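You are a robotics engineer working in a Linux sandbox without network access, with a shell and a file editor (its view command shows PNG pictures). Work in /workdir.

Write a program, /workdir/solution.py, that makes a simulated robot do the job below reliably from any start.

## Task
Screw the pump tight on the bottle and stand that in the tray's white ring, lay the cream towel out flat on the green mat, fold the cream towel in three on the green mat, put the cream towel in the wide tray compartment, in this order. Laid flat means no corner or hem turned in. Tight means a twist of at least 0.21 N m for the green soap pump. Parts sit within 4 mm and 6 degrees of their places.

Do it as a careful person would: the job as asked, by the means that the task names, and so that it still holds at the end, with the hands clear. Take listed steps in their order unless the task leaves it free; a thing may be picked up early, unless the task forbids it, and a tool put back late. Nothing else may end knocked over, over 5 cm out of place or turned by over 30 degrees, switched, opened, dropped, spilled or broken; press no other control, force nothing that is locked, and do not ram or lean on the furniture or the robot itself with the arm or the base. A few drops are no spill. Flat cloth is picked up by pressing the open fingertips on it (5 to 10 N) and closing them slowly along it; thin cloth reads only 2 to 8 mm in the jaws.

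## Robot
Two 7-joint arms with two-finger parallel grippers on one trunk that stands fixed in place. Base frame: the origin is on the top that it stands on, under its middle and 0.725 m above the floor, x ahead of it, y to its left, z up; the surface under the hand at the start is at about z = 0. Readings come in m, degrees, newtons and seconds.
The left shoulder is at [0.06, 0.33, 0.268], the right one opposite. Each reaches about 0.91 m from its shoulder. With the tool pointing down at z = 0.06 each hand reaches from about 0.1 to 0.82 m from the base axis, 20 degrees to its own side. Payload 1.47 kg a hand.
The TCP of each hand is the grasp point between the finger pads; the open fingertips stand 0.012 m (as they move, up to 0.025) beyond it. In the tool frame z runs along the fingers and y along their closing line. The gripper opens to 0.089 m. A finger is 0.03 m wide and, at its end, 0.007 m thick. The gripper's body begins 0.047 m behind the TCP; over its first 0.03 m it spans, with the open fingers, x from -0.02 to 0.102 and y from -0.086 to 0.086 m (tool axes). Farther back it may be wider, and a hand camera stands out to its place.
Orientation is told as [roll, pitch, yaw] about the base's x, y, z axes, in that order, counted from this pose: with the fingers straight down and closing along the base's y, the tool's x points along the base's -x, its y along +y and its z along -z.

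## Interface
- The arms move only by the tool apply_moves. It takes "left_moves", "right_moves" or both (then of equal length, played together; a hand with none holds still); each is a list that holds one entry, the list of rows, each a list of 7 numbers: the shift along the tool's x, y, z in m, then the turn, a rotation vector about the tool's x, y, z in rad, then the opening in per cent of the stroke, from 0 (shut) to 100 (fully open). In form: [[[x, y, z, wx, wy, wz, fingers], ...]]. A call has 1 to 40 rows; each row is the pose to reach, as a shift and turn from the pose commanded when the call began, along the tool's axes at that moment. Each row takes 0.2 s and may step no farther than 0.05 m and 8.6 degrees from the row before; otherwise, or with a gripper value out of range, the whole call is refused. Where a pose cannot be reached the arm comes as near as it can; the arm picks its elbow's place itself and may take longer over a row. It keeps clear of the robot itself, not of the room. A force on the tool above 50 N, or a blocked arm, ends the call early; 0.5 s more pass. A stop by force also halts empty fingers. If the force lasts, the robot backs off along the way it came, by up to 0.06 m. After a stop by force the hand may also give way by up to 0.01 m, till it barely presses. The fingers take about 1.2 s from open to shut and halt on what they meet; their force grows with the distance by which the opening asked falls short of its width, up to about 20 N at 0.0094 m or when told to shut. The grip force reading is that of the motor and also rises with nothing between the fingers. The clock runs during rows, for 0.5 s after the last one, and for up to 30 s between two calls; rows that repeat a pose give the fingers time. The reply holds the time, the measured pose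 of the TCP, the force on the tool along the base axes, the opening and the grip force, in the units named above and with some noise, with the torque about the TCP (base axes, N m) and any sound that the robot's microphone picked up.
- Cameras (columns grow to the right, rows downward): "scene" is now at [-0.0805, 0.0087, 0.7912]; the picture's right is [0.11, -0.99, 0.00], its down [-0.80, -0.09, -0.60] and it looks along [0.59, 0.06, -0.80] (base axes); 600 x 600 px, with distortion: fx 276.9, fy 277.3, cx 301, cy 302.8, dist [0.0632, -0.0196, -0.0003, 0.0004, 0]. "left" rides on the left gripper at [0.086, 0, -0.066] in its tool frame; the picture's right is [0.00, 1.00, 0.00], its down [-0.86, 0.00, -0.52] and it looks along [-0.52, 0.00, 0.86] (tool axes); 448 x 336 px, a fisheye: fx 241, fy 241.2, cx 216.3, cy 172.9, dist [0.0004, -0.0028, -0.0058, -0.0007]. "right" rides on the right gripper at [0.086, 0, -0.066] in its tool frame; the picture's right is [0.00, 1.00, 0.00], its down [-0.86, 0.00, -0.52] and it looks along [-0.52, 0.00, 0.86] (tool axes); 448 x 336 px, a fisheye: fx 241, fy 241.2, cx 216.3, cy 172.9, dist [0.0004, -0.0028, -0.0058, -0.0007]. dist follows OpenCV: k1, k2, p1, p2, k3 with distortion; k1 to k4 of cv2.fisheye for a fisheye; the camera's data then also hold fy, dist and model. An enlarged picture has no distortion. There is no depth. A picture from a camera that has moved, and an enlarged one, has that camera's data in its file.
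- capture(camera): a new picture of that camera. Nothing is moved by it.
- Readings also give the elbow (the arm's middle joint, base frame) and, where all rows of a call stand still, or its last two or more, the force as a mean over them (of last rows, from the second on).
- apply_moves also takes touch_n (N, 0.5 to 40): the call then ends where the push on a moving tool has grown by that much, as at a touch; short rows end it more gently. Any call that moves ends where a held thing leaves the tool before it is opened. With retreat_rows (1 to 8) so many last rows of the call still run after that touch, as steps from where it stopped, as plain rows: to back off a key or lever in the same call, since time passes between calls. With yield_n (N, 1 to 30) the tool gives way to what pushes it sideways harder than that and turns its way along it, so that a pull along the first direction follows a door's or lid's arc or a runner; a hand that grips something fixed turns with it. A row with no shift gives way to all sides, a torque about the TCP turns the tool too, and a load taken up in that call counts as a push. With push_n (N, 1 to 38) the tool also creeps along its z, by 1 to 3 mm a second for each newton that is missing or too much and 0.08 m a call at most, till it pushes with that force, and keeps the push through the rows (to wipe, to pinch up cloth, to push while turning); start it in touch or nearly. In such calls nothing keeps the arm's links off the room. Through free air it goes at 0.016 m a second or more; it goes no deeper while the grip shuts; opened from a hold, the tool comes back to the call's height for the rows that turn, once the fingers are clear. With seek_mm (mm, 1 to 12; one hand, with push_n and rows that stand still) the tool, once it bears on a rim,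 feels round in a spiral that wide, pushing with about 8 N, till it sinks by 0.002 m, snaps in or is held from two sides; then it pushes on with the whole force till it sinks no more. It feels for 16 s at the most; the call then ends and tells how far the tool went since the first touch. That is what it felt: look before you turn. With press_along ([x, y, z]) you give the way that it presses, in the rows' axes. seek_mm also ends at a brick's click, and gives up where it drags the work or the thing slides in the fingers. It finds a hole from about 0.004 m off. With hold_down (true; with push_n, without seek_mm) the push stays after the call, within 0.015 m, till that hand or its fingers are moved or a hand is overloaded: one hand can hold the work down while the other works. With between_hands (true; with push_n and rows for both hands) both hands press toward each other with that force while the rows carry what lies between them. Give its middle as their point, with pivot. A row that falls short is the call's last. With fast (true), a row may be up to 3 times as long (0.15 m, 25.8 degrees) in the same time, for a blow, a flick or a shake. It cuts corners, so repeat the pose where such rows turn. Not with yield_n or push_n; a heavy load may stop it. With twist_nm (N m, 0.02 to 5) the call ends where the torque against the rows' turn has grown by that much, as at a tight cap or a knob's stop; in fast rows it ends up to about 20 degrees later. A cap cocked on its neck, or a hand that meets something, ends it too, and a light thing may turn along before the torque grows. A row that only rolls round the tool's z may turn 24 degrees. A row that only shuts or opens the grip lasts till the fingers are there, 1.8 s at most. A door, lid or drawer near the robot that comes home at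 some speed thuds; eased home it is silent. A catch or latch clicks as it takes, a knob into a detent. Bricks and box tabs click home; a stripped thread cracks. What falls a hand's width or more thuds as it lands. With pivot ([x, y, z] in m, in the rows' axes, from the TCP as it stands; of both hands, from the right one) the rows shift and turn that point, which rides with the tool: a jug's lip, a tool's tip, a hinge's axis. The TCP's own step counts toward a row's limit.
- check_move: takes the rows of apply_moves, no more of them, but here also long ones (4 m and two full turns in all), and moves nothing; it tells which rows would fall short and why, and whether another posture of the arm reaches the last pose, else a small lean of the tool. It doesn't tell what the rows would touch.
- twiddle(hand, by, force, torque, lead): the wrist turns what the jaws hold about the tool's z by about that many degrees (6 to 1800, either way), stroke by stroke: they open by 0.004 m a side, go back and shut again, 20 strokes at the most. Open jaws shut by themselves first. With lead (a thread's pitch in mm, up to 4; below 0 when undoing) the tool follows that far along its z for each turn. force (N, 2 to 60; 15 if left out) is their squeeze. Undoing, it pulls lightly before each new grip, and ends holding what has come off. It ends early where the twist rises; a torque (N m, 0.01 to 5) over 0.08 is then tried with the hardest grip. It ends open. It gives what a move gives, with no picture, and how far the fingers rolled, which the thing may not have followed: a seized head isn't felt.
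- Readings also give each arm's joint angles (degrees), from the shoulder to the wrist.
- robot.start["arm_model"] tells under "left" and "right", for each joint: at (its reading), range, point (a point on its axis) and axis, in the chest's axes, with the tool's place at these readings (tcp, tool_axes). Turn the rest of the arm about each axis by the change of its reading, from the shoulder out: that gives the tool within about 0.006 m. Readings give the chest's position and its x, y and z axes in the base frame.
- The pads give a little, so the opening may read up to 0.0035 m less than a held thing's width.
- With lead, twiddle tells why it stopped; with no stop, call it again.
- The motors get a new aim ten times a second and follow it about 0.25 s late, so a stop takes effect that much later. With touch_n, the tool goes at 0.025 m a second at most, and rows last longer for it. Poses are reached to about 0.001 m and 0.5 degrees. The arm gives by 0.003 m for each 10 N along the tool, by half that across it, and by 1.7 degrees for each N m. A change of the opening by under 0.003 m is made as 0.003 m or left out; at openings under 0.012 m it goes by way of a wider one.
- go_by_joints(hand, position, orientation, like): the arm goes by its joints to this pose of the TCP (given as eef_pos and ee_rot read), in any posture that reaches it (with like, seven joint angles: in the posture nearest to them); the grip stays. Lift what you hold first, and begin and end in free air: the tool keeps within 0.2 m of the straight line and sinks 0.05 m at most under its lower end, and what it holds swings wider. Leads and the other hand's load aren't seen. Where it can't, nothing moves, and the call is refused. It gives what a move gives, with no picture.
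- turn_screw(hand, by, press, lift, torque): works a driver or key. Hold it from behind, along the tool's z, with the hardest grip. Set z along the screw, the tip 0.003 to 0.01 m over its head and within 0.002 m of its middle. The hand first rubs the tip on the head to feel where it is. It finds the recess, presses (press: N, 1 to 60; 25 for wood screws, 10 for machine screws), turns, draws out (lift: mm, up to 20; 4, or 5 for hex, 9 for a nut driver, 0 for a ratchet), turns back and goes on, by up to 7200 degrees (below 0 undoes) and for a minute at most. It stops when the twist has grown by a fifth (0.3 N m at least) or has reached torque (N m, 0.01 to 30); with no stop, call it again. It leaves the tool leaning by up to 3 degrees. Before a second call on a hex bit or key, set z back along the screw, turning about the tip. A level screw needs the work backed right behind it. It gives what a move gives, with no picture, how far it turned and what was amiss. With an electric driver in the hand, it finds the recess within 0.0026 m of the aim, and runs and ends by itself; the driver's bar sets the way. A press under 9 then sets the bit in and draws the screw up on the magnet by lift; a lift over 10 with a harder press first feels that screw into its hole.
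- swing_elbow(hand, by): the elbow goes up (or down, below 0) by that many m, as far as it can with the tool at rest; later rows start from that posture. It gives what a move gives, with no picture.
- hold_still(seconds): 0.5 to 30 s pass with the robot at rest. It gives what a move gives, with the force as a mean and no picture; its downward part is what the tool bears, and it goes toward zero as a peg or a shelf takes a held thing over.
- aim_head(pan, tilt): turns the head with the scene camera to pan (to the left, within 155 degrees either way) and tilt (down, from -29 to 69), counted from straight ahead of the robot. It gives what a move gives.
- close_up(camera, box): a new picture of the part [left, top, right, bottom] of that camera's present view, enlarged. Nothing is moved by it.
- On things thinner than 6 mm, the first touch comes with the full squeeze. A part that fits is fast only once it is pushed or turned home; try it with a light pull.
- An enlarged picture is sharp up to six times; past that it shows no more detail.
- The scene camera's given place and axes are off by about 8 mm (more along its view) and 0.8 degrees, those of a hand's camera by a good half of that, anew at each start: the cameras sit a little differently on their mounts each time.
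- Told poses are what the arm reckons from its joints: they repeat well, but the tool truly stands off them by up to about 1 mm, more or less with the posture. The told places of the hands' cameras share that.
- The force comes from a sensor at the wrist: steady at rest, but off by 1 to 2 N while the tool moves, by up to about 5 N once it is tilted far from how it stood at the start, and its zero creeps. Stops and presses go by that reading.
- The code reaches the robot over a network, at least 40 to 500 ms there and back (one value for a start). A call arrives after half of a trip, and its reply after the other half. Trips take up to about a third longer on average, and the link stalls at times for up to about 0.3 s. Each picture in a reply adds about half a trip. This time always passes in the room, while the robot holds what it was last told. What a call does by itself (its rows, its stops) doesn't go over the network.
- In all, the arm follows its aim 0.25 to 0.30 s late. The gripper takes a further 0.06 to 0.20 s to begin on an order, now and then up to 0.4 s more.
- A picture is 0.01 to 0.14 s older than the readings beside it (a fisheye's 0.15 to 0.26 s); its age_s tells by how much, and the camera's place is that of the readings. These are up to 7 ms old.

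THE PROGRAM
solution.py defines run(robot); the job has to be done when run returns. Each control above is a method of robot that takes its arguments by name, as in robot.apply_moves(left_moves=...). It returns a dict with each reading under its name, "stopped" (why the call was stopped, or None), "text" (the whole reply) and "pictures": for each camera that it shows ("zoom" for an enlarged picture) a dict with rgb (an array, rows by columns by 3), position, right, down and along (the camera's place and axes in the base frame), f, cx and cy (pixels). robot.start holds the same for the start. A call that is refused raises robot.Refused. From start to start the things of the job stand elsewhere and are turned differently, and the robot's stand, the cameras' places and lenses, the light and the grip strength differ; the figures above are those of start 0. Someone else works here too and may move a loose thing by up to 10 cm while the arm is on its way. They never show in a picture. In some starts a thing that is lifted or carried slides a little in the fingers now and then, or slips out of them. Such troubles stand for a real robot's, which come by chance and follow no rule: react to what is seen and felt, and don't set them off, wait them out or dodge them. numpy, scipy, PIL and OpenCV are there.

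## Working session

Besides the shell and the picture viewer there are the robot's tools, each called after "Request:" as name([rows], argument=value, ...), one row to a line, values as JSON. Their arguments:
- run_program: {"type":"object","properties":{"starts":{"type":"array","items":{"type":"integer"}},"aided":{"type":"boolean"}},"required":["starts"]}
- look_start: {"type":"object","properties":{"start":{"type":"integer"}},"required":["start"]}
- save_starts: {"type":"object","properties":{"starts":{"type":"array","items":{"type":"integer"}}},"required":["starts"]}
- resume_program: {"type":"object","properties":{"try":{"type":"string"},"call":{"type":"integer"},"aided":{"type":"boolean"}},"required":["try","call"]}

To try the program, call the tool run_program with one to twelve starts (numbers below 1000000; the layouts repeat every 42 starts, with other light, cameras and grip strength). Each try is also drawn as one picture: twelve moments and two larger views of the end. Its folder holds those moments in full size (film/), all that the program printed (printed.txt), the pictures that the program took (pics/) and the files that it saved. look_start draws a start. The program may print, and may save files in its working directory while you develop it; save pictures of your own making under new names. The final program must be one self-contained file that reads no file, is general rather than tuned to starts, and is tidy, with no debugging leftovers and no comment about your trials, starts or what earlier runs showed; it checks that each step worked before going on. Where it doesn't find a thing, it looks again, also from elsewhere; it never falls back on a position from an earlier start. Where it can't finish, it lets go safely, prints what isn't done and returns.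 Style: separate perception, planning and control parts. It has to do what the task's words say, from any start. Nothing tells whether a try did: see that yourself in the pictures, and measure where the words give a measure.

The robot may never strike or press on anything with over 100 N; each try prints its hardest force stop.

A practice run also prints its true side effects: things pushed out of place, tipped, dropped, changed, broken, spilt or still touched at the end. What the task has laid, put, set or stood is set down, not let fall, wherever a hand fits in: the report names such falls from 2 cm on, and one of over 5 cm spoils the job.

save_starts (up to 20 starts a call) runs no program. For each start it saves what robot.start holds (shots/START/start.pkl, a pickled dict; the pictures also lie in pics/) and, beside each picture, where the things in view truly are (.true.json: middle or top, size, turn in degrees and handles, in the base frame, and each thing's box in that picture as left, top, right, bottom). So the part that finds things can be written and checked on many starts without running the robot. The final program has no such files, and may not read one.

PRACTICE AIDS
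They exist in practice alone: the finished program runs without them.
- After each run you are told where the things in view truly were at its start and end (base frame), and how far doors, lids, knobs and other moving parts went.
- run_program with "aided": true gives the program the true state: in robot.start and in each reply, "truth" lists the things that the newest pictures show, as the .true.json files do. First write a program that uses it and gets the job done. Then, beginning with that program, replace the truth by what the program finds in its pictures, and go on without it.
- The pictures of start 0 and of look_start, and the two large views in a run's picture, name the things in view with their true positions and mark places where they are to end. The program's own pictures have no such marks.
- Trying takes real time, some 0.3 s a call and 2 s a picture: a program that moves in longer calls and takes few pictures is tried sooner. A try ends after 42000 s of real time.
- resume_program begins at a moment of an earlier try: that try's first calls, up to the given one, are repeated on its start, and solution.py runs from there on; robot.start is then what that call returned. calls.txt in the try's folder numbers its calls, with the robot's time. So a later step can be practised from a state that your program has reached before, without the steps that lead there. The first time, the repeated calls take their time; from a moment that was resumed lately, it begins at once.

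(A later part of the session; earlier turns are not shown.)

```bash
cd /workdir && cat src/37_cloth_plan.py
```

```text
# ---------------------------------------------------------------- planning: the towel

PINCH_HEIGHT = 0.02
FINGER_REACH = 0.025            # of the shut fingers beyond the TCP
HOVER_HEIGHT = 0.12
LAY_HEIGHT = 0.034
HANG_HEIGHT = 0.52
HEM_INSET = 0.028               # from a hem to the middle of the fingers that pinch it
SIDE_INSET = 0.02               # and from the hem's end
DIAGONAL_SPAN = 0.41
THIRD = TOWEL_SIZE[0] / 3
LAYER = 0.006
DOUBLED_SIZE = np.array([0.48, 0.22])
FEET = [(0.0, 0.0, 0.052), (0.06, 0.33, 0.075), (0.06, -0.33, 0.075)]         # of the pole and the arms: x, y, radius


def compartment(tray):
    return Box(tray.world(*COMPARTMENT_IN_TRAY), tray.yaw + 90, COMPARTMENT_SIZE[::-1])


def gap_to_circles(points, circles):
    return np.min([np.linalg.norm(points[..., :2] - (x, y), axis=-1) - radius for x, y, radius in circles], axis=0)


class Sites:
    """Rates places for the towel: on the mat, give or take `overhang`, and clear of all that stands about."""

    def __init__(self, room, overhang):
        self.mat, self.view = room.mat, room.clutter.view
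        points = self.view.points
        standing = FEET + [thing[-1, [0, 1, 3]] + [0, 0, 0.015] for thing in room.things.values()]
        wishes = [(room.tray.distance(points), 0.025, 0.015), (room.clutter.field, 0.03, 0.012),
                  (gap_to_circles(points, standing), 0.03, 0.02), (points[..., 0], 0.06, 0.02)]
        self.crowding = sum((np.maximum(wish - gap, 0) / scale) ** 2 + np.maximum(-gap, 0) / 0.003 for gap, wish, scale in wishes)
        self.field = self.crowding + (np.maximum(room.mat.distance(points) + 0.012, 0) / overhang) ** 2

    def _costs(self, centres, yaw, size):
        shape = Box([0, 0], yaw, size)
        values = self.view.at(self.field, centres[:, None] + np.vstack([shape.grid(45, 2), shape.grid(2, 27), shape.grid(7, 5)]))
        return values.max(1) + 2 * values.mean(1) + np.sum((centres[:, :2] - [0.4, 0.0]) ** 2, axis=1) / 0.25 ** 2

    def cost(self, box):
        return float(self._costs(box.centre[None], box.yaw, box.size)[0])

    def crowded(self, middle, yaw, length):
        """How hemmed in a line is."""
        return float(self.view.at(self.crowding, Box(middle, yaw, [length, 0]).grid(15, 1)).max())

    def best(self, size):
        """The better sites for a rectangle as (cost, box), the best first; they differ in their bearings."""
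        found = []
        for quarter, slant in itertools.product((0, 90), (0, -6, 6, -15, 15, -30, 30, 45)):
            yaw, centre = 90 + wrap(self.mat.yaw + quarter + slant - 90, 180), self.mat.centre
            for reach in (0.4, 0.05):
                centres = Box(centre, self.mat.yaw, [reach, reach]).grid(17, 17)
                costs = self._costs(centres, yaw, size)
                centre = centres[costs.argmin()]
            found.append((costs.min() + abs(slant) / 60, Box(centre, yaw, size)))
        found.sort(key=lambda site: site[0])
        return [site for i, site in enumerate(found) if site[0] < found[0][0] + 6
                and all(abs(wrap(site[1].yaw - better.yaw, 180)) > 10 for _, better in found[:i])]


class Pinch:
    """A way of pinching the cloth at a point.

    `outlet` is the bearing in which the cloth leaves the fingers; they close across it, turned by `twist`."""

    def __init__(self, point, outlet, twist, opening, cost=0.0, lean=0.0, scoop=0.0):
        self.point, self.outlet, self.twist, self.opening, self.cost, self.lean = point, outlet, twist, opening, cost, lean
        self.axes = turn(heading(outlet - 90), scoop) @ tool(outlet + twist, lean)

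    def pose(self, height):
        tip = self.point + UP * (height - PINCH_HEIGHT + 0.015 * abs(np.sin(np.radians(self.lean))))
        return tip - self.axes[:, 2] * PINCH_HEIGHT, self.axes

    def held(self, position, outlet, lean=(0.0, 0.0)):
        """The pose that holds the cloth at a position with its outlet turned to a bearing."""
        return position, tool(outlet + self.twist, *lean)


class Way:
    """A script that begins over a pinch and goes on from it."""

    def __init__(self, pinch, poses, cost=0.0):
        self.pinch, self.cost = pinch, pinch.cost + cost
        self.poses = [pinch.pose(HOVER_HEIGHT), pinch.pose(PINCH_HEIGHT)] + poses


def fingers_clear(room, point, yaw, opening):
    """Whether the open fingertips can land at a point without meeting the tray's walls, the robot or anything else."""
    spots = Box(point, yaw, [0.034, opening + 0.03]).grid(3, 7)
    walls = room.tray.distance(spots)
    inside = compartment(room.tray).distance(spots).max() < 0
    return (inside or walls.min() > 0.004) and gap_to_circles(spots, FEET).min() > 0.005 and room.clutter.distance(spots).min() > 0


def pinches_among(room, places, outlet, opening, scoop=0.0):
    """Pinches at the cheapest of the places (cost, point, twist) that are clear, with the hand turned and leant variously."""
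    clear = [place for place in sorted(places, key=lambda place: place[0]) if fingers_clear(room, place[1], outlet + place[2], opening)]
    return [Pinch(room.floor(point), outlet, twist + flip, opening, cost + abs(lean) / 20, lean, scoop)
            for cost, point, twist in clear[:2] for flip in (0, 180) for lean in (0, 25, -25)]


def corner_pinches(room, corner):
    """Wide pinches that gather a corner from both sides."""
    places = [(60 * more + abs(twist) / 30, corner.point + heading(corner.inward) * (0.025 + more), twist)
              for more in (0.0, 0.01, 0.025, 0.045, 0.075) for twist in (0, -20, 20, -45, 45, 90)]
    return pinches_among(room, places, corner.inward, 0.071)


def hem_pinches(room, hem, corner, style=None):
    """Pinches that raise a ridge along a hem, near one of its ends."""
    inset, aside, twist, opening = style or (HEM_INSET, SIDE_INSET, 90, 0.04)
    along = hem.along if corner is hem.corners[0] else -hem.along
    places = [(40 * more + 120 * deeper, corner.point + along * (aside + more) - hem.outward * (inset + deeper), twist)
              for more in (0.0, 0.02, 0.045) for deeper in (0.0, 0.012, 0.025)]
    return pinches_among(room, places, bearing(-hem.outward), opening)


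def from_foot(hand, point):
    return point - [0.06, 0.33 * SIDE[hand], 0.07]


def strain(hand, point):
    """How hard a point is on an arm: too near its foot, too far away, or across the pole."""
    distance = np.linalg.norm(from_foot(hand, point))
    return max(0.22 - distance, 0) / 0.03 + max(distance - 0.68, 0) / 0.05 + (point[1] * SIDE[hand] < 0.05) * max(0.2 - point[0], 0) / 0.04


def leaning(hand, point, angle):
    """A lean (angle, bearing) that eases a point: outwards for reach, inwards near the arm's own foot."""
    offset, angle = from_foot(hand, point), min(angle, 25) if point[2] < 0.1 else angle
    if np.linalg.norm(offset[:2]) < 0.32 and np.linalg.norm(offset) < 0.45:
        return 0.9 * angle, bearing(-offset - [0.15, 0, 0])
    return (angle, bearing(offset)) if np.linalg.norm(offset) > 0.55 else (0, 0)


class Lay:
    """Holding the towel up by two points and drawing it down on a site.

    The site's first side points from the right hand to the left one; the hands go across it, `sense` times to its right.
    `spans` are the distances between them while they lift and once the cloth is taut."""

    def __init__(self, points, over, site, sense, spans, inset):
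        self.points, self.site, self.span, self.onward = points, site, spans[1], -site.across * sense
        self.first_yaw = 90 + wrap(bearing(points["left"] - points["right"]) - 90)
        self.swivel = 90 + wrap(site.yaw - 90) - self.first_yaw
        depth, onward = site.size[1], self.onward
        top = depth - inset + 0.035
        end = site.centre + onward * (depth / 2 - inset - 0.017)
        self.start = end - onward * (depth - inset + 0.016)
        self.frames = [(over + (self.start - over) * t + UP * (top + 0.045 - 0.03 * t), self.swivel * t, spans[0])
                       for t in np.linspace(0, 1, 2 + int(abs(self.swivel) // 45))]
        self.frames += [(middle, self.swivel, self.span) for middle in (
            self.start + onward * 0.07 + UP * (top - 0.06), end - onward * 0.04 + UP * (LAY_HEIGHT + 0.012), end + UP * LAY_HEIGHT)]

    def track(self, hand):
        """The hand's places, with the angle that the towel has turned by then."""
        return [(middle + heading(self.first_yaw + swivel) * span / 2 * SIDE[hand], swivel) for middle, swivel, span in self.frames]

    def cost(self, sites):
        """How awkward it is likely to be; infinite where the hands would cross."""
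        slants = np.abs([self.first_yaw - 90, self.first_yaw + self.swivel - 90])
        if slants.max() > 112:
            return np.inf
        strains = [strain(hand, point) for hand in HANDS for point in (self.points[hand], self.track(hand)[-4][0], self.track(hand)[-1][0])]
        return (0.5 * np.sum((slants / 90) ** 2) + abs(self.swivel) / 150 + 0.6 * sum(strains)
                + 0.1 * sites.crowded(self.start, self.site.yaw, self.span))

    def ways(self, hand, pinches, slacks=(0,)):
        track = self.track(hand)
        return [Way(pinch, [pinch.pose(0.07)] + [pinch.held(p, pinch.outlet + swivel + slack, leaning(hand, p, lean)) for p, swivel in track],
                    abs(slack) / 40 + lean / 125) for pinch in pinches for slack in slacks for lean in (0, 25, 50)]


class Trail:
    """Lifting the towel by one point and drawing it down again, so that its lowest corner lies out on the site."""

    def __init__(self, site, hand):
        self.site, self.hand, self.aside = site, hand, site.along * SIDE[hand]
        self.start, self.outlet = site.centre - self.aside * 0.07, bearing(-self.aside)
        self.points = [self.start + self.aside * run + UP * height
                       for run, height in ((0.0, HANG_HEIGHT), (0.08, 0.44), (0.29, 0.22), (0.29, 0.06))]

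    def ways(self, pinches):
        return [Way(pinch, [pinch.pose(0.2)] + [pinch.held(p, self.outlet + slack, leaning(self.hand, p, lean)) for p in self.points],
                    abs(slack) / 120 + lean / 250)
                for pinch in pinches for slack in (0, -60, 60, -120, 120) for lean in (0, 25, 50)]

    def is_whole(self, tail):
        """Whether the tail came down as early as it does when the towel hangs from a corner."""
        return (tail - self.start) @ self.aside < 0.11

    def lays(self, tail):
        """Laying the towel down doubled, with its tail in the other hand."""
        return [Lay({self.hand: self.points[2], OTHER[self.hand]: tail}, self.site.centre, self.site, sense, (0.34, DIAGONAL_SPAN), 0.0)
                for sense in (1, -1)]


def trails(room, sites, corner):
    """Choices (cost, trail, hand, ways) for trailing the towel from a corner; the hand must not hide the tail from the head."""
    pinches = corner_pinches(room, corner)
    for (cost, site), half_turn, hand in itertools.product(sites.best(DOUBLED_SIZE), (0, 180), HANDS):
        trail = Trail(site.facing(site.yaw + half_turn), hand)
        cost += min(lay.cost(sites) for lay in trail.lays(trail.start)) + strain(hand, corner.point) + 8 * max(-trail.aside[0] - 0.2, 0)
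        yield cost, trail, hand, lambda trail=trail: trail.ways(pinches)


def hem_lays(room, sites, places, hem):
    """Choices (cost, lay, ways of a hand) for laying the towel out on one of the places (cost, box) by one of its hems."""
    square = {corner: corner.fault < 1.6 and corner.angle > 70 for corner in hem.corners}
    pinches = {c: hem_pinches(room, hem, c) if square[c] else corner_pinches(room, c) for c in hem.corners}
    if not all(pinches.values()):
        return
    held = [pinches[corner][0].point for corner in hem.corners]
    over, span = at_height(np.mean(held, 0) - hem.outward * 0.35 * hem.depth, 0.0), hem.length - 2 * SIDE_INSET
    spans = min(span, np.linalg.norm(held[0] - held[1])) - 0.005, span + 0.012
    for (cost, site), half_turn, sense in itertools.product(places, (0, 180), (1, -1)):
        corners = dict(zip(HANDS, hem.corners[::-sense]))
        lay = Lay({hand: corners[hand].point for hand in HANDS}, over, site.facing(site.yaw + half_turn + 90 * (not hem.long)),
                  sense, spans, HEM_INSET)
        yield (hem.fault + cost + lay.cost(sites), lay,
               lambda hand, lay=lay, at=corners: lay.ways(hand, pinches[at[hand]], (0,) if square[at[hand]] else (0, -30, 30)))


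def diagonal_lays(room, sites, trail, held, pose, tail):
    """Choices for laying the trailed towel down doubled, with its tail in the second hand."""
    hand, other = trail.hand, OTHER[trail.hand]
    pinches = {hand: [Pinch(at_height(pose[0], 0.0), trail.outlet, held.twist, held.opening)], other: corner_pinches(room, tail)}

    def ways(lay, h):
        found = lay.ways(h, pinches[h], (0, -30, 30, -70, 70))
        for way in found if h == hand else []:
            way.poses[:3] = [pose] * 3
        return found
    return [(lay.cost(sites), lay, lambda h, lay=lay: ways(lay, h)) for lay in trail.lays(tail.point)]


def fold_ways(pinches, crease, out, tip_over, below):
    """Turning the flap that lies towards `out` over a crease, onto cloth that is `below` thick."""
    ways = []
    for pinch in pinches:
        reach, poses = 2 * (pinch.point - crease) @ out - VAR["short"](pinch), []
        for angle in (25, 60, 90, 120, 155, 180):
            share, rise = (1 - np.cos(np.radians(angle))) / 2, np.sin(np.radians(angle)) * 0.36 * reach
            axes = turn(np.cross(out, UP), tip_over * angle / 180) @ pinch.axes
            tips = pinch.point - out * reach * share + UP * (rise + 0.004 + angle / 180 * (below + 0.004 + tip_over / 7000))
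            poses.append((tips - axes[:, 2] * FINGER_REACH, axes))
        away = poses[-1][0] + (-out * 0.045 if VAR["sweep"] else -axes[:, 2] * 0.04)
        ways.append(Way(pinch, poses + [(away, axes), (away + UP * 0.06, axes)]))
    return ways


def folds(room, box, tips, flap, below):
    """Choices for turning a flap over with both hands, from the end that the box faces; `tips` are the cloth's corners."""
    crease = box.world(box.size[0] / 2 - flap, 0)
    hem = Hem(tips[3], tips[0], False)
    pinches = {corner: hem_pinches(room, hem, corner, VAR["fold"]) for corner in hem.corners}
    for sense, (rank, tip_over) in itertools.product((1, -1), enumerate(VAR["tip"])):
        corners = dict(zip(HANDS, hem.corners[::-sense]))
        if hem.along[1] * sense > -0.4:
            yield (3.0 * rank - hem.along[1] * sense, box,
                   lambda hand, at=corners, tip_over=tip_over: fold_ways(pinches[at[hand]], crease, box.along, tip_over, below))


def stow_ways(room, packet):
    """Taking the folded towel by one end, carrying it to the tray and drawing it down into the compartment."""
    (least, twist, opening, scoop), place, ways = VAR["stow"], compartment(room.tray), []
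    for end, sense in itertools.product((1, -1), (1, -1)):
        places = [(40 * abs(aside) + 100 * deeper, packet.world(end * (packet.size[0] / 2 - least - deeper), aside), twist)
                  for aside in (0.0, -0.02, 0.02) for deeper in (0.0, 0.015, 0.03, 0.05)]
        for pinch in pinches_among(room, places, bearing(-end * packet.along), opening, scoop):
            ahead, aside = packet.local(pinch.point) * end
            onward, drop = place.along * sense, packet.size[0] / 2 + ahead
            last = place.centre + onward * (ahead - 0.02) + place.across * sense * aside + UP * (TRAY_FLOOR + LAY_HEIGHT + 0.006)
            first = at_height(last - onward * (drop + 0.005), TRAY_FLOOR + drop + 0.035)
            passing = [gap_to_circles(np.linspace(packet.centre, first, 12), thing[:, [0, 1, 3]]).min() for thing in room.things.values()]
            height = drop + (0.18 if min(passing, default=1.0) < 0.11 else 0.09)
            points = [at_height(first + onward * 0.03, height), first, first + onward * 0.06 - UP * 0.05,
                      last - onward * 0.035 + UP * 0.018, last, last + UP * 0.1]
            for tilt in (0, 25, -25, 45):
                axes = tool(bearing(-onward) + pinch.twist, tilt, bearing(-onward))
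                ways.append(Way(pinch, [pinch.pose(0.05), (at_height(packet.centre, height), pinch.axes)] + [(p, axes) for p in points],
                                abs(tilt - 10) / 50))
    return ways


class Chooser:
    """Rehearses the more promising of some choices and takes the best; after setbacks it varies its choice."""

    def __init__(self, planner):
        self.planner, self.doubt, self.chance = planner, 0.0, np.random.default_rng(0)

    def _best(self, choices, rehearse, most=10):
        found = []
        costed = [(choice[0] + self.doubt * self.chance.normal(), choice[1:]) for choice in choices if np.isfinite(choice[0])]
        for cost, choice in sorted(costed, key=lambda pair: pair[0])[:most]:
            if len(found) == 3 or any(merit - paid > 11.0 - cost for merit, paid, _ in found):
                break
            merit, result = rehearse(*choice)
            found += [(merit, cost, result)] if result else []
        return max(found, key=lambda option: option[0] - option[1])[2] if found else None

    def _costs(self, ways):
        return np.array([way.cost for way in ways]) + 0.3 * self.doubt * self.chance.normal(size=len(ways))

    def one(self, choices, now):
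        """For choices (cost, subject, hand, ways): the best subject, hand, plans and ways; or None."""
        def rehearse(subject, hand, make_ways):
            ways = make_ways()
            plans = ways and self.planner.one(hand, [way.poses for way in ways], now, self._costs(ways))
            plan = plans and self.planner.reachable(hand, plans, now)
            return (plan.merit + 5.5, (subject, hand, plans, ways)) if plan else (0.0, None)
        return self._best(choices, rehearse)

    def two(self, choices, now, from_here=()):
        """For choices (cost, subject, ways of a hand): the best subject, plans and pinches, in the order of moving; or None."""
        def rehearse(subject, ways_of):
            ways = {hand: ways_of(hand) for hand in HANDS}
            plans = all(ways.values()) and self.planner.both({h: [way.poses for way in ways[h]] for h in HANDS}, now,
                                                             {h: self._costs(ways[h]) for h in HANDS}, from_here)
            for order in (HANDS, HANDS[::-1]) if plans else ():
                places, moving = dict(now), [hand for hand in order if hand not in from_here]
                for hand in moving:
                    if not self.planner.route(hand, plans[hand].joints[0], places):
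                        break
                    places[hand] = plans[hand].joints[0]
                else:
                    return plans["left"].merit, (subject, plans, {h: ways[h][plans[h].index].pinch for h in moving})
            return 0.0, None
        return self._best(choices, rehearse)
```

```bash
cd /workdir && cat src/60_towel.py src/62_laundry.py
```

```text
# ---------------------------------------------------------------- the job: the towel

class Cloth:
    """The hands' skills with the towel."""

    def __init__(self, rig, eyes):
        self.rig, self.eyes, self.room, self.chooser = rig, eyes, rig.planner.room, Chooser(rig.planner)
        self.seen = None
        self.room.clutter = Clutter(self.room.mat, self.room.tray, eyes.overviews)

    def look(self, around, height):
        """The towel's outline, seen with the arms out of the way."""
        for hand in HANDS + HANDS[:1]:
            self.rig.rest(hand)
        self.seen = self.eyes.find_towel(around, height)
        self.room.clutter.update(self.seen)
        return self.seen

    def still_there(self):
        if self.seen.has_moved(self.eyes.towel(self.seen.around, self.seen.height)):
            raise Mishap("the towel has moved")

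    def pinch(self, pinches, push=8):
        """Sets the fingertips of these hands on the cloth, then shuts them slowly along it."""
        rig = self.rig
        if not rig.follow({hand: [pinch.pose(0.055)] for hand, pinch in pinches.items()}, step=0.03,
                          grips={hand: percent(pinch.opening) for hand, pinch in pinches.items()}):
            raise Mishap("the hands don't get down to the towel")
        for hand, pinch in pinches.items():
            rig.move(hand, pinch.pose(0.008), step=0.004, touch_n=3)
        for hand, pinch in pinches.items():
            grips = np.linspace(percent(pinch.opening), 0, 2 + int(pinch.opening / 0.016))[1:]
            rig.set_fingers([hand], *grips, push_n=push, press_along=(rig.pose(hand)[1].T @ -UP).tolist())
        rig.follow({hand: [(rig.pose(hand)[0] + UP * 0.008, rig.pose(hand)[1])] for hand in pinches})
        if not all(map(rig.holds, pinches)):
            raise Mishap("the fingers closed on nothing")

    def let_go(self, hands):
        rig = self.rig
        rig.set_fingers(hands, 50)
        rig.follow({hand: [(rig.pose(hand)[0] + UP * 0.08, rig.pose(hand)[1])] for hand in hands}, step=0.025)

    def carry(self, scripts, **options):
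        """Moves hands that must get through and keep their hold on the cloth."""
        if not self.rig.follow(scripts, **options) or not all(map(self.rig.holds, scripts)):
            raise Mishap(self.rig.stopped() or "the towel was lost or a pose was out of reach")

    def take(self, plans, pinches):
        """Brings the hands over their places, one after the other, and pinches."""
        for hand in pinches:
            self.rig.begin(hand, [plans[hand]], check=False)
        if len(pinches) > 1:
            self.still_there()
        self.pinch(pinches)

    def stretch(self, limit):
        """Draws the hands apart until the cloth is taut; gives the distance between them."""
        rig = self.rig
        (left, left_axes), (right, right_axes) = rig.pose("left"), rig.pose("right")
        more = unit(left - right) * (limit - np.linalg.norm(left - right)) / 2
        rig.follow({"left": [(left + more, left_axes)], "right": [(right - more, right_axes)]}, step=0.004, touch_n=3)
        return float(np.linalg.norm(rig.pose("left")[0] - rig.pose("right")[0]))

    def lay(self, lay, plans, stretch):
        """Lifts the towel with both hands, draws it taut and lays it down."""
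        self.carry({hand: plans[hand].poses[2:-3] for hand in HANDS}, step=0.035, smooth=True)
        wider = lay.site.along * (self.stretch(lay.span + stretch) - 0.002 - lay.span) / 2
        self.carry({hand: [(p + wider * SIDE[hand], axes) for p, axes in plans[hand].poses[-3:]] for hand in HANDS},
                   step=0.02, smooth=True)
        self.let_go(HANDS)

    def homes(self):
        """The best sites (cost, box) for the flat towel, rated also by how well the arms can fold it there."""
        rated = []
        for cost, site in Sites(self.room, 0.025).best(TOWEL_SIZE)[:4]:
            ends = [folds(self.room, box, [Corner(point, 0.0) for point in box.corners()], THIRD, LAYER)
                    for box in (site, site.facing(site.yaw + 180))]
            chosen = [self.chooser.two(choices, dict.fromkeys(HANDS, REST_POSTURE)) for choices in ends]
            rated.append((1.5 * cost - 0.6 * min(found[1]["left"].merit if found else -10.0 for found in chosen), site))
        least = min(cost for cost, _ in rated)
        return [(cost - least, site) for cost, site in rated if cost < least + 4]

    def lay_by_hem(self, sites, places, hems):
        """Lays the towel out by one of the hems and gives the lay; None if the arms can't."""
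        chosen = self.chooser.two([choice for hem in hems for choice in hem_lays(self.room, sites, places, hem)], self.rig.joints())
        if not chosen:
            return None
        lay, plans, pinches = chosen
        self.take(plans, pinches)
        self.lay(lay, plans, 0.012)
        return lay

    def lay_by_diagonal(self, sites, corner):
        """Trails the towel from a corner, takes the corner that trails last, and lays it doubled; gives that corner, or None."""
        rig = self.rig
        found = self.chooser.one(trails(self.room, sites, corner), rig.joints())
        if not found:
            return None
        trail, hand, plans, ways = found
        plan = rig.begin(hand, plans)
        held, tail, chosen = ways[plan.index].pinch, corner, None
        self.still_there()
        self.pinch({hand: held})
        self.carry({hand: plan.poses[2:4]}, step=0.035, smooth=True, rest=3)
        self.carry({hand: plan.poses[4:6]}, step=0.02, smooth=True)
        trailed = self.eyes.towel(trail.site.centre)
        if len(trailed.points):
            tail = trailed.far_end(at_height(rig.pose(hand)[0], 0.0), -trail.aside)
            if trail.is_whole(tail.point):
                chosen = self.chooser.two(diagonal_lays(self.room, sites, trail, held, rig.pose(hand), tail), rig.joints(), [hand])
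        if chosen:
            self.take(*chosen[1:])
            self.lay(*chosen[:2], 0.0)
        else:
            self.carry({hand: plan.poses[6:]}, step=0.025)
            self.let_go([hand])
            self.chooser.doubt += 0.5
        return tail

    def fold(self, boxes, flap, below):
        """Turns a flap over from the end that one of the boxes faces, and gives that box; None if the arms can't."""
        chosen = self.chooser.two([choice for box in boxes for choice in folds(self.room, box, self.seen.tips(box), flap, below)],
                                  self.rig.joints())
        if not chosen:
            return None
        box, plans, pinches = chosen
        self.take(plans, pinches)
        self.carry({hand: plans[hand].poses[2:-2] for hand in HANDS}, step=0.015, step_angle=5)
        self.rig.set_fingers(HANDS, VAR["open"])
        self.rig.follow({hand: plans[hand].poses[-2:] for hand in HANDS}, step=0.012)
        return box

    def stow(self, packet):
        """Carries the folded towel into the compartment; False if no arm can."""
        ways = stow_ways(self.room, packet)
        found = self.chooser.one([(0.0, packet, hand, lambda: ways) for hand in HANDS], self.rig.joints())
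        if not found:
            return False
        hand = found[1]
        plan = self.rig.begin(hand, found[2])
        self.still_there()
        self.pinch({hand: ways[plan.index].pinch}, 10)
        self.carry({hand: plan.poses[2:4]}, step=0.02, smooth=True)
        self.carry({hand: plan.poses[4:6]}, step=0.025, step_angle=6, smooth=True, rest=3)
        self.carry({hand: plan.poses[6:-1]}, step=0.012)
        self.rig.set_fingers([hand], 55)
        self.rig.move(hand, plan.poses[-1], step=0.02)
        return True

    def free_hands(self):
        """Lowers the towel onto the mat if it is held, and lets go."""
        rig = self.rig
        self.chooser.doubt += 0.7
        holding = {hand: rig.pose(hand) for hand in HANDS if rig.holds(hand)}
        middle = np.mean([pose[0] for pose in holding.values()], 0) if holding else np.zeros(3)
        if middle[2] > 0.2:
            home = at_height(Sites(self.room, 0.05).best(DOUBLED_SIZE)[0][1].centre - middle, 0.0)
            rig.follow({hand: [(position + home, axes)] for hand, (position, axes) in holding.items()}, step=0.025, smooth=True)
        if middle[2] > 0.07:
            rig.follow({hand: [(at_height(rig.pose(hand)[0], 0.06), rig.pose(hand)[1])] for hand in holding}, step=0.025)
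        low = [hand for hand in HANDS if rig.pose(hand)[0][2] < 0.3 or hand in holding]
        if low:
            self.let_go(low)


VAR = {"fold": None, "tip": (30, 0), "sweep": True, "open": 25, "stow": (0.012, 90, 0.07, 0),
       "short": lambda pinch: 0.012 + (pinch.opening / 2 if pinch.twist % 180 else 0.015)}


class Laundry:
    """Lays the towel out, folds it in three and stows it; each step begins with a look at what the last one left."""

    def __init__(self, cloth):
        self.cloth, self.room = cloth, cloth.room
        self.folds, self.lays, self.stalls, self.best_share = 0, 0, 0, 0.0
        self.open_end = self.last_lay = self.tail = None
        self.carried, self.homes = False, cloth.homes()

    def run(self):
        for _ in range(24):
            try:
                if self.step():
                    return
            except Mishap as mishap:
                print("trying the towel again:", mishap)
                self.cloth.free_hands()
        raise Failure("the towel could not be laid flat, folded and stowed")

    def step(self):
        """Does what is next; True once the folded towel is seen to lie in the compartment."""
        room = self.room
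        seen = self.cloth.look((compartment(room.tray) if self.carried else room.mat).centre,
                               LAYER * (0.7 + 0.6 * self.folds) + TRAY_FLOOR * self.carried)
        box = self.folded_box(seen)
        if self.folds == 2:
            if self.carried and compartment(room.tray).distance(seen.points).max() < 0.012:
                return True
            self.cloth.eyes.follow_tray()
            self.carried = True
            if not self.cloth.stow(box):
                raise Failure("the folded towel can't be carried to the tray")
            return False
        self.carried = False
        if self.folds == 1:
            folded = self.cloth.fold([box], box.size[0] - THIRD, 2 * LAYER)
        else:
            folded = self.lies_flat(seen) and self.cloth.fold([box, box.facing(box.yaw + 180)], THIRD, LAYER)
        if folded:
            self.folds, self.open_end = self.folds + 1, folded.yaw + 180
        else:
            self.folds = 0
            self.spread(seen)
        return False

    def folded_box(self, seen):
        """The rectangle that the towel fills; folds that don't show as they should no longer count."""
        box = seen.rectangle()
        filled = seen.share * TOWEL_SIZE.prod() / box.size.prod() > 0.88
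        if self.folds == 2 and not (filled and np.all(np.abs(box.size - [0.265, 0.143]) < [0.025, 0.025])):
            self.folds, self.open_end = 1, self.open_end + 180
        if self.folds == 1:
            facing = box.facing(self.open_end)
            if filled and np.all(np.abs(facing.size - [0.283, 0.262]) < [0.028, 0.025]):
                return facing
            self.folds = 0
        return box

    def lies_flat(self, seen):
        box, sites = seen.rectangle(), Sites(self.room, 0.025)
        full = Box(box.centre, box.yaw, TOWEL_SIZE)
        return (seen.share > 0.95 and seen.shortfall(full) < min(0.009 + 0.0015 * self.lays, 0.018)
                and sites.cost(full) < min(sites.cost(home) for _, home in self.homes) + 8 + 2 * self.lays)

    def spread(self, seen):
        """Does the one thing that is likeliest to bring the towel nearer to lying flat."""
        cloth, loose = self.cloth, Sites(self.room, 0.05)
        self.stalls = 0 if seen.share > min(self.best_share + 0.03, 0.93) else self.stalls + 1
        self.best_share = max(self.best_share, seen.share)
        hems = seen.hems() if self.stalls < 2 and seen.share > 0.4 else []
        for hem in hems:
            hem.fault += self.last_lay is not None and hem.outward @ self.last_lay.onward > 0.8
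        elsewhere = [(cost + (5 if seen.share > DOUBLED_SHARE else 1), site) for cost, site in loose.best(TOWEL_SIZE)
                     if all(abs(wrap(site.yaw - home.yaw, 180)) > 10 for _, home in self.homes)]
        self.last_lay = cloth.lay_by_hem(loose, self.homes + elsewhere, hems[:3])
        if self.last_lay:
            self.lays += seen.share > 0.9
            return
        self.stalls, self.best_share = 0, 0.0
        tail = self.tail and seen.share < 0.5 and seen.nearest(self.tail.point, 0.02)
        for corner in ([tail] if tail else []) + seen.best_corners()[:4]:
            self.tail = cloth.lay_by_diagonal(loose, corner)
            if self.tail:
                return
        raise Failure("the towel is out of reach")
```

```bash
cd /workdir && cat src/24_towel_see.py src/30_arm.py
```

```text
# ---------------------------------------------------------------- perception: the towel

DOUBLED_SHARE = 0.72
TOWEL_VIEW = 0.36


class Corner:
    """A point of the towel's outline; `inward` is the bearing that halves its angle."""

    def __init__(self, point, inward, angle=90.0, fault=0.0, index=0):
        self.point, self.inward, self.angle, self.fault, self.index = at_height(point, 0.0), inward, angle, fault, index


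class Hem:
    """A side of the towel between two corners; the cloth lies to the left of the way from the first to the second."""

    def __init__(self, first, second, long):
        self.corners, self.long, self.fault = (first, second), long, 0.0
        self.along = unit(second.point - first.point)
        self.outward = np.cross(self.along, UP)
        self.length, self.depth = TOWEL_SIZE if long else TOWEL_SIZE[::-1]


def fit_line(points):
    """Middle, direction and roughness of the line through level points."""
    middle = points.mean(0)
    _, spread, axes = np.linalg.svd(points[:, :2] - middle[:2], full_matrices=False)
    direction = at_height(axes[0], 0.0)
    return middle, direction * np.sign(direction @ (points[-1] - points[0])), spread[1] / np.sqrt(len(points))


class Outline:
    """The towel as seen from above: the share of its area that shows, its counter-clockwise outline and the corners on that."""

    STEP = 0.002

    def __init__(self, picture, centre, hidden=None, height=0.004):
        self.view = view = TopView(picture, centre, TOWEL_VIEW, 0.0015, height)
        self.around, self.height = centre, height
        self.share, self.points, self.corners, self.mask = 0.0, np.zeros((0, 3)), [], np.zeros(view.kind.shape, bool)
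        hues = picture.hues(cv2.GaussianBlur(view.colours, (0, 0), 1.0)) - HUES[TOWEL]
        bright = view.colours.max(-1) > 24
        cloth = bright & (hues[..., 0] > -0.19) & (hues[..., 0] < 0.12) & (np.abs(hues[..., 1] + 0.015) < 0.095)
        unseen = ~cloth & ~np.isin(view.kind, (MAT, TABLE, TRAY))
        if hidden is not None:
            unseen |= hidden(view.points)
            cloth &= ~unseen
        self.unseen = ndimage.binary_opening(unseen, iterations=4)
        labels, count = ndimage.label(ndimage.binary_opening(cloth, iterations=2))
        if not count:
            return
        cloth = labels == 1 + np.argmax(np.bincount(labels.ravel())[1:])
        hull = cv2.fillConvexPoly(np.zeros(cloth.shape, np.uint8), cv2.convexHull(np.argwhere(cloth)[:, ::-1].copy()), 1)
        self.mask = ndimage.binary_fill_holes(ndimage.binary_closing(cloth | (hull.astype(bool) & self.unseen), iterations=2))
        border = max(cv2.findContours(self.mask.astype(np.uint8), cv2.RETR_EXTERNAL, cv2.CHAIN_APPROX_NONE)[0], key=len)
        self.share = self.mask.sum() * view.cell ** 2 / TOWEL_SIZE.prod()
        if self.share > 0.01:
            self._trace(view.place(border[:, 0, ::-1]) * [1, 1, 0])
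            self._find_corners()

    def _trace(self, points):
        points = ndimage.gaussian_filter1d(points, 1.0, axis=0, mode="wrap")
        if np.cross(points, np.roll(points, -1, 0))[:, 2].sum() < 0:
            points = points[::-1]
        run = np.r_[0, np.cumsum(np.linalg.norm(np.diff(points, axis=0), axis=1))]
        self.points = np.stack([np.interp(np.arange(0, run[-1], self.STEP), run, p) for p in points.T], 1)

    def section(self, first, last):
        return self.points[np.arange(first, first + (last - first) % len(self.points) + 1) % len(self.points)]

    def _find_corners(self):
        ahead, behind = (np.roll(self.points, -k, 0) - self.points for k in (12, -12))
        angles = np.degrees(np.arctan2(np.cross(ahead, behind)[:, 2], np.sum(ahead * behind, 1))) % 360
        doubtful = ndimage.binary_dilation(self.unseen, iterations=5).astype(np.float32)
        for i in np.flatnonzero((angles == ndimage.minimum_filter1d(angles, 17, mode="wrap")) & (angles < 140)):
            (a, back, rough_a), (b, on, rough_b) = fit_line(self.section(i - 20, i - 3)[::-1]), fit_line(self.section(i + 3, i + 20))
            angle = (bearing(back) - bearing(on)) % 360
            tip = self.points[i]
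            meeting = a + back * np.cross(b - a, on)[2] / (np.cross(back, on)[2] + 1e-9)
            blunt = min(np.linalg.norm(meeting - tip), 0.02)
            fault = np.sqrt(((angle - 87) / 24) ** 2 + (rough_a ** 2 + rough_b ** 2) / 0.0016 ** 2 + (blunt / 0.007) ** 2)
            fault += 3 * self.view.at(doubtful, self.section(i - 6, i + 6)).max()
            point = meeting if blunt < 0.006 else tip
            self.corners.append(Corner(point, bearing(on) + angle / 2, angle, fault, i))

    def best_corners(self):
        """Corners in the order in which they are likely to be the towel's own: clean, and standing out."""
        middle = self.points.mean(0)
        return sorted(self.corners, key=lambda c: c.fault - 8 * np.linalg.norm(c.point - middle))

    def nearest(self, point, within):
        near = [c for c in self.corners if np.linalg.norm(c.point - at_height(point, 0)) < within]
        return min(near, key=lambda c: np.linalg.norm(c.point - at_height(point, 0)) + 0.004 * c.fault, default=None)

    def hems(self):
        """Whole hems that lie open along the outline, the cleanest first.

        On a towel that lies doubled along its diagonal, only a short hem from a clean corner to one of its ends counts."""
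        doubled, hems = self.share < DOUBLED_SHARE, []
        extent = {c: np.linalg.norm(self.points - c.point, axis=1).max() for c in self.corners}
        for a, b in itertools.permutations(self.corners, 2):
            chord, line = b.point - a.point, self.section(a.index, b.index)
            length, dent = np.linalg.norm(chord), np.cross(unit(chord), line - a.point)[:, 2]
            hem = Hem(a, b, length > TOWEL_SIZE.mean())
            lack, (inner, outer) = hem.length - length, sorted((a, b), key=extent.get)
            if not (-0.015 < lack < 0.07 and np.abs(dent).max() < 0.13 * length and len(line) * self.STEP < 1.15 * length):
                continue
            hem.fault = 80 * dent.max() - 40 * dent.min() + 50 * max(lack - 0.005, 0)
            if doubled and not hem.long and inner.fault < 1.6 and extent[outer] > max(0.4, max(extent.values()) - 0.025):
                hem.fault += 3 * inner.fault
                hems.append(hem)
            elif not doubled and min(a.fault, b.fault) < 1.6:
                hem.fault += min(a.fault, 2.5) + min(b.fault, 2.5)
                hems.append(hem)
        return sorted(hems, key=lambda hem: hem.fault)

    def far_end(self, start, way):
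        """The end of the towel that lies farthest from a point, roughly in a given direction."""
        offsets = self.points - start
        index = int(np.argmax(np.linalg.norm(offsets, axis=1) + offsets @ unit(way)))
        tip = self.points[index]
        body = self.view.points[self.mask] * [1, 1, 0]
        inward = bearing(body[np.linalg.norm(body - tip, axis=1) < 0.06].mean(0) - tip)
        corner = self.nearest(tip, 0.012)
        return corner if corner and corner.fault < 1.6 else Corner(tip, inward, 60.0, 3.0, index)

    def rectangle(self):
        """The rectangle that fits the outline, its length first and pointing to the left."""
        (x, y), size, yaw = cv2.minAreaRect(self.points[:, :2].astype(np.float32) * 1000)
        box = Box([x / 1000, y / 1000], yaw, np.array(size) / 1000)
        for _ in range(3):
            local = box.local(self.points)
            excess = np.abs(local) - box.size / 2
            axis, rows = excess.argmax(1), np.arange(len(local))
            sign = np.sign(local[rows, axis])
            slopes = np.zeros((len(local), 5))
            slopes[rows, axis], slopes[rows, 2 + axis] = sign, 0.5
            slopes[:, 4] = -sign * np.where(axis == 0, local[:, 1], -local[:, 0])
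            step = optimize.least_squares(lambda s: slopes @ s - excess.max(1), np.zeros(5), loss="soft_l1", f_scale=0.003).x
            box = Box(box.world(*step[:2]), box.yaw + np.degrees(step[4]), box.size + step[2:4])
        yaw = box.yaw + (90 if box.size[1] > box.size[0] else 0)
        return Box(box.centre, 90 + wrap(yaw - 90, 180), np.sort(box.size)[::-1])

    def tips(self, box):
        """The points of the outline that stand out farthest towards a box's corners, in the order of these."""
        tips = []
        for corner in box.corners():
            way = unit(np.sign(box.local(corner)) @ [box.along, box.across])
            index = int(np.argmax(self.points @ way))
            found = self.nearest(self.points[index], 0.008)
            tips.append(Corner(found.point if found else self.points[index], bearing(-way), index=index))
        return tips

    def shortfall(self, box):
        """How far the worst place of a box's outline is from the towel's."""
        rim = np.linspace(box.corners(), np.roll(box.corners(), 1, 0), 12).reshape(-1, 1, 3)
        return np.linalg.norm(rim - self.points, axis=-1).min(1).max()

    def has_moved(self, later):
        """Whether a later view from the same camera shows bare mat where the towel lay."""
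        bared = self.mask & ~self.unseen & (later.view.kind == MAT) & ~later.unseen
        return ndimage.binary_erosion(bared, iterations=3).sum() * self.view.cell ** 2 > 3e-4


class Clutter:
    """How far each place on the table is from the things that stand around the mat."""

    def __init__(self, mat, tray, pictures):
        self.centre, self.free = mat.centre, False
        for picture in pictures:
            self.add(picture)
        self.free |= (mat.distance(self.view.points) < 0.003) | (tray.distance(self.view.points) < 0.03)
        self._measure()

    def add(self, picture):
        self.view = TopView(picture, self.centre, 0.6, 0.005)
        self.free = self.free | ndimage.binary_opening(np.isin(self.view.kind, (MAT, TABLE)), iterations=2)

    def update(self, outline):
        """Takes in a new picture; where the towel lies there is no clutter."""
        self.add(outline.view.picture)
        self.free |= outline.view.at(ndimage.binary_dilation(outline.mask, iterations=5).astype(np.float32), self.view.points) > 0.5
        self._measure()

    def _measure(self):
        free = ndimage.binary_closing(self.free, iterations=2)
        self.field = (ndimage.distance_transform_edt(free) - ndimage.distance_transform_edt(~free)) * self.view.cell

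    def distance(self, points):
        return self.view.at(self.field, points)


# ---------------------------------------------------------------- planning: the arms

# Balls that cover the right arm: (link, x, y, z, radius), from the shoulder with all joints at zero.
ARM_BALLS = np.array([
    (0, 0, 0, -0.235, 0.060), (0, 0, 0, -0.160, 0.052), (1, 0, 0, -0.080, 0.052), (1, 0, 0, 0.000, 0.058),
    (2, 0, 0.085, 0.000, 0.055), (2, 0, 0.080, 0.105, 0.052), (2, 0, 0, 0.130, 0.055), (2, 0, 0, 0.210, 0.050),
    (3, 0.045, 0, 0.285, 0.062), (4, 0.050, -0.085, 0.293, 0.052), (4, -0.010, -0.075, 0.385, 0.050),
    (4, -0.025, 0, 0.420, 0.050), (4, -0.025, 0, 0.490, 0.046), (5, -0.025, -0.050, 0.555, 0.042),
    (5, -0.025, -0.055, 0.635, 0.044), (6, -0.025, 0.010, 0.635, 0.048), (6, -0.101, 0, 0.635, 0.048),
    (6, -0.101, 0, 0.705, 0.044)])
# Balls that cover a gripper and its camera: (x, y, z, radius) in the tool frame.
HAND_BALLS = np.array([
    (0, 0, -0.125, 0.040), (0, 0, -0.075, 0.030), (0.048, 0, -0.095, 0.022), (0.084, 0, -0.073, 0.024),
    (0, 0.050, -0.062, 0.022), (0, -0.050, -0.062, 0.022), (0, 0.025, -0.020, 0.017), (0, -0.025, -0.020, 0.017)])
BALL_RADII = np.r_[ARM_BALLS[:, 4], HAND_BALLS[:, 3]]
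KEPT_RADII = BALL_RADII + 0.017 * (np.arange(len(BALL_RADII)) < 4)          # as the other arm has to keep off them
FIRST_HAND_BALL = len(ARM_BALLS)
FIRST_WRIST_BALL = FIRST_HAND_BALL - 4
FIRST_ELBOW_BALL = 8
# The head's pole with its bracket: (x, y, z, radius).
POLE_BALLS = np.array([(0, 0, 0.03, 0.045), (0, 0, 0.09, 0.04), (0.04, 0, 0.125, 0.026)]
                      + [(-0.01 - 0.17 * z, 0, z, 0.028) for z in np.arange(0.18, 0.7, 0.05)]
                      + [(-0.13, 0, 0.78, 0.09)])
READY_POSTURE = np.radians([0, -32, 0, 118, 0, 94, 0])
REST_POSTURE = np.radians([0, -32, 0, 100, 0, 40, 0])


def ball_gaps(a, radii_a, b, radii_b):
    """Smallest gap between two sets of balls; the leading axes are batches."""
    distance = np.linalg.norm(a[..., :, None, :] - b[..., None, :, :], axis=-1)
    return (distance - radii_a[:, None] - radii_b[None, :]).min(axis=(-1, -2))


class Arm:
    """Kinematics of one arm. Every method works on a batch of joint vectors."""

    def __init__(self, start, hand):
        model = start["arm_model"][hand]
        chest, origin = np.array(start["chest axes"]).T, np.array(start["chest position"])
        self.hand = hand
        self.limits = np.radians(model["range"])
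        self.balls_at_zero = np.zeros((len(ARM_BALLS), 3))
        self._describe(np.array(model["point"]) @ chest.T + origin, np.array(model["axis"]) @ chest.T,
                       chest @ model["tcp"] + origin, chest @ np.array(model["tool_axes"]).T)
        tcp, axes, points, directions, _ = self.forward(-np.radians([model["at"]]))
        self._describe(points[0], directions[0], tcp[0], axes[0])
        self.shoulder = self.points[0]
        self.balls_at_zero = self.shoulder + ARM_BALLS[:, 1:4] * [1, -SIDE[hand], 1]

    def _describe(self, points, directions, tcp, axes):
        self.points, self.directions, self.tcp = points, unit(directions), tcp
        self.axes = Rotation.from_matrix(axes).as_matrix()
        self.cross = np.array([np.cross(np.eye(3), d) for d in self.directions])

    def forward(self, q):
        """TCP, tool axes, joint points, joint axes and the frames of the links."""
        rotation, shift = np.tile(np.eye(3), (len(q), 1, 1)), np.zeros((len(q), 3))
        points, directions, frames = [], [], []
        for i, k in enumerate(self.cross):
            frames.append((rotation, shift))
            points.append(rotation @ self.points[i] + shift)
            directions.append(rotation @ self.directions[i])
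            angle = q[:, i, None, None]
            rotation = rotation @ (np.eye(3) + np.sin(angle) * k + (1 - np.cos(angle)) * (k @ k))
            shift = points[-1] - rotation @ self.points[i]
        return rotation @ self.tcp + shift, rotation @ self.axes, np.stack(points, 1), np.stack(directions, 1), frames

    def balls(self, q):
        tcp, axes, _, _, frames = self.forward(q)
        arm = [frames[int(link)][0] @ centre + frames[int(link)][1]
               for link, centre in zip(ARM_BALLS[:, 0], self.balls_at_zero)]
        hand = tcp[:, None] + HAND_BALLS[:, :3] @ axes.transpose(0, 2, 1)
        return np.concatenate([np.stack(arm, 1), hand], 1)

    def solve(self, q, position, axes, rounds):
        """Least joint motion from q towards a pose; gives the joints and the miss that is left."""
        for _ in range(rounds):
            tcp, now, points, directions, _ = self.forward(q)
            spin = Rotation.from_matrix(axes @ now.transpose(0, 2, 1)).as_rotvec()
            error = np.concatenate([position - tcp, 0.25 * spin], 1)
            jacobian = np.concatenate([np.cross(directions, tcp[:, None] - points), 0.25 * directions], 2)
            gram = jacobian.transpose(0, 2, 1) @ jacobian + 2e-4 * np.eye(6)
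            change = (jacobian @ np.linalg.solve(gram, error[..., None]))[..., 0]
            q = q + change / np.maximum(1.0, np.abs(change).max(1, keepdims=True) / 0.5)
        return q, np.linalg.norm(error, axis=1)

    def postures(self, positions, axes):
        """Postures with the elbow swung variously for each pose, and the pose that each belongs to."""
        swings = np.radians([-100, -70, -40, -15, 15, 40, 70, 100])
        owner = np.repeat(np.arange(len(positions)), len(swings))
        swing = np.tile(swings, len(positions))
        positions, axes = positions[owner], axes[owner]
        wrist = positions - 0.2 * axes[:, :, 2] - self.shoulder
        sense = self.directions[0, 2]
        azimuth = np.arctan2(wrist[:, 1], wrist[:, 0])
        roll = np.arctan2(axes[:, 1, 0], axes[:, 0, 0]) - azimuth
        far = np.clip((np.linalg.norm(wrist[:, :2], axis=1) - 0.3) / 0.35, 0, 1)
        q = np.stack([sense * (azimuth + swing * (1 - 0.7 * far)), -0.6 + 1.2 * far, -sense * swing * 0.8,
                      2.3 - 1.5 * far, 0 * far, 1.3 + 0 * far, -sense * wrap(roll, 2 * np.pi)], 1)
        q, miss = self.solve(q, positions, axes, 24)
        q = wrap(q, 2 * np.pi)
        good = (miss < 1e-3) & (self.room_in_joints(q) > 0.03) & (np.abs(q[:, 4]) < 2.6)
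        return q[good], owner[good]

    def room_in_joints(self, q):
        room = np.minimum(q - self.limits[:, 0], self.limits[:, 1] - q)
        return np.minimum(room.min(1), q[:, 3] - 0.12)

    def clearance(self, balls):
        """Smallest gap of the arm to itself, the pole and the table."""
        radii, elbow, wrist, hand = BALL_RADII, FIRST_ELBOW_BALL, FIRST_WRIST_BALL, FIRST_HAND_BALL
        gaps = [ball_gaps(balls[:, wrist:], radii[wrist:], balls[:, :elbow], radii[:elbow]),
                ball_gaps(balls[:, hand:], radii[hand:], balls[:, elbow:wrist + 2], radii[elbow:wrist + 2]) + 0.01,
                ball_gaps(balls[:, 4:], radii[4:], POLE_BALLS[:, :3], POLE_BALLS[:, 3]),
                (balls[:, 4:hand, 2] - radii[4:hand]).min(1) - 0.01,
                (balls[:, hand:-2, 2] - radii[hand:-2]).min(1) + 0.005]
        return np.min(gaps, axis=0)
```

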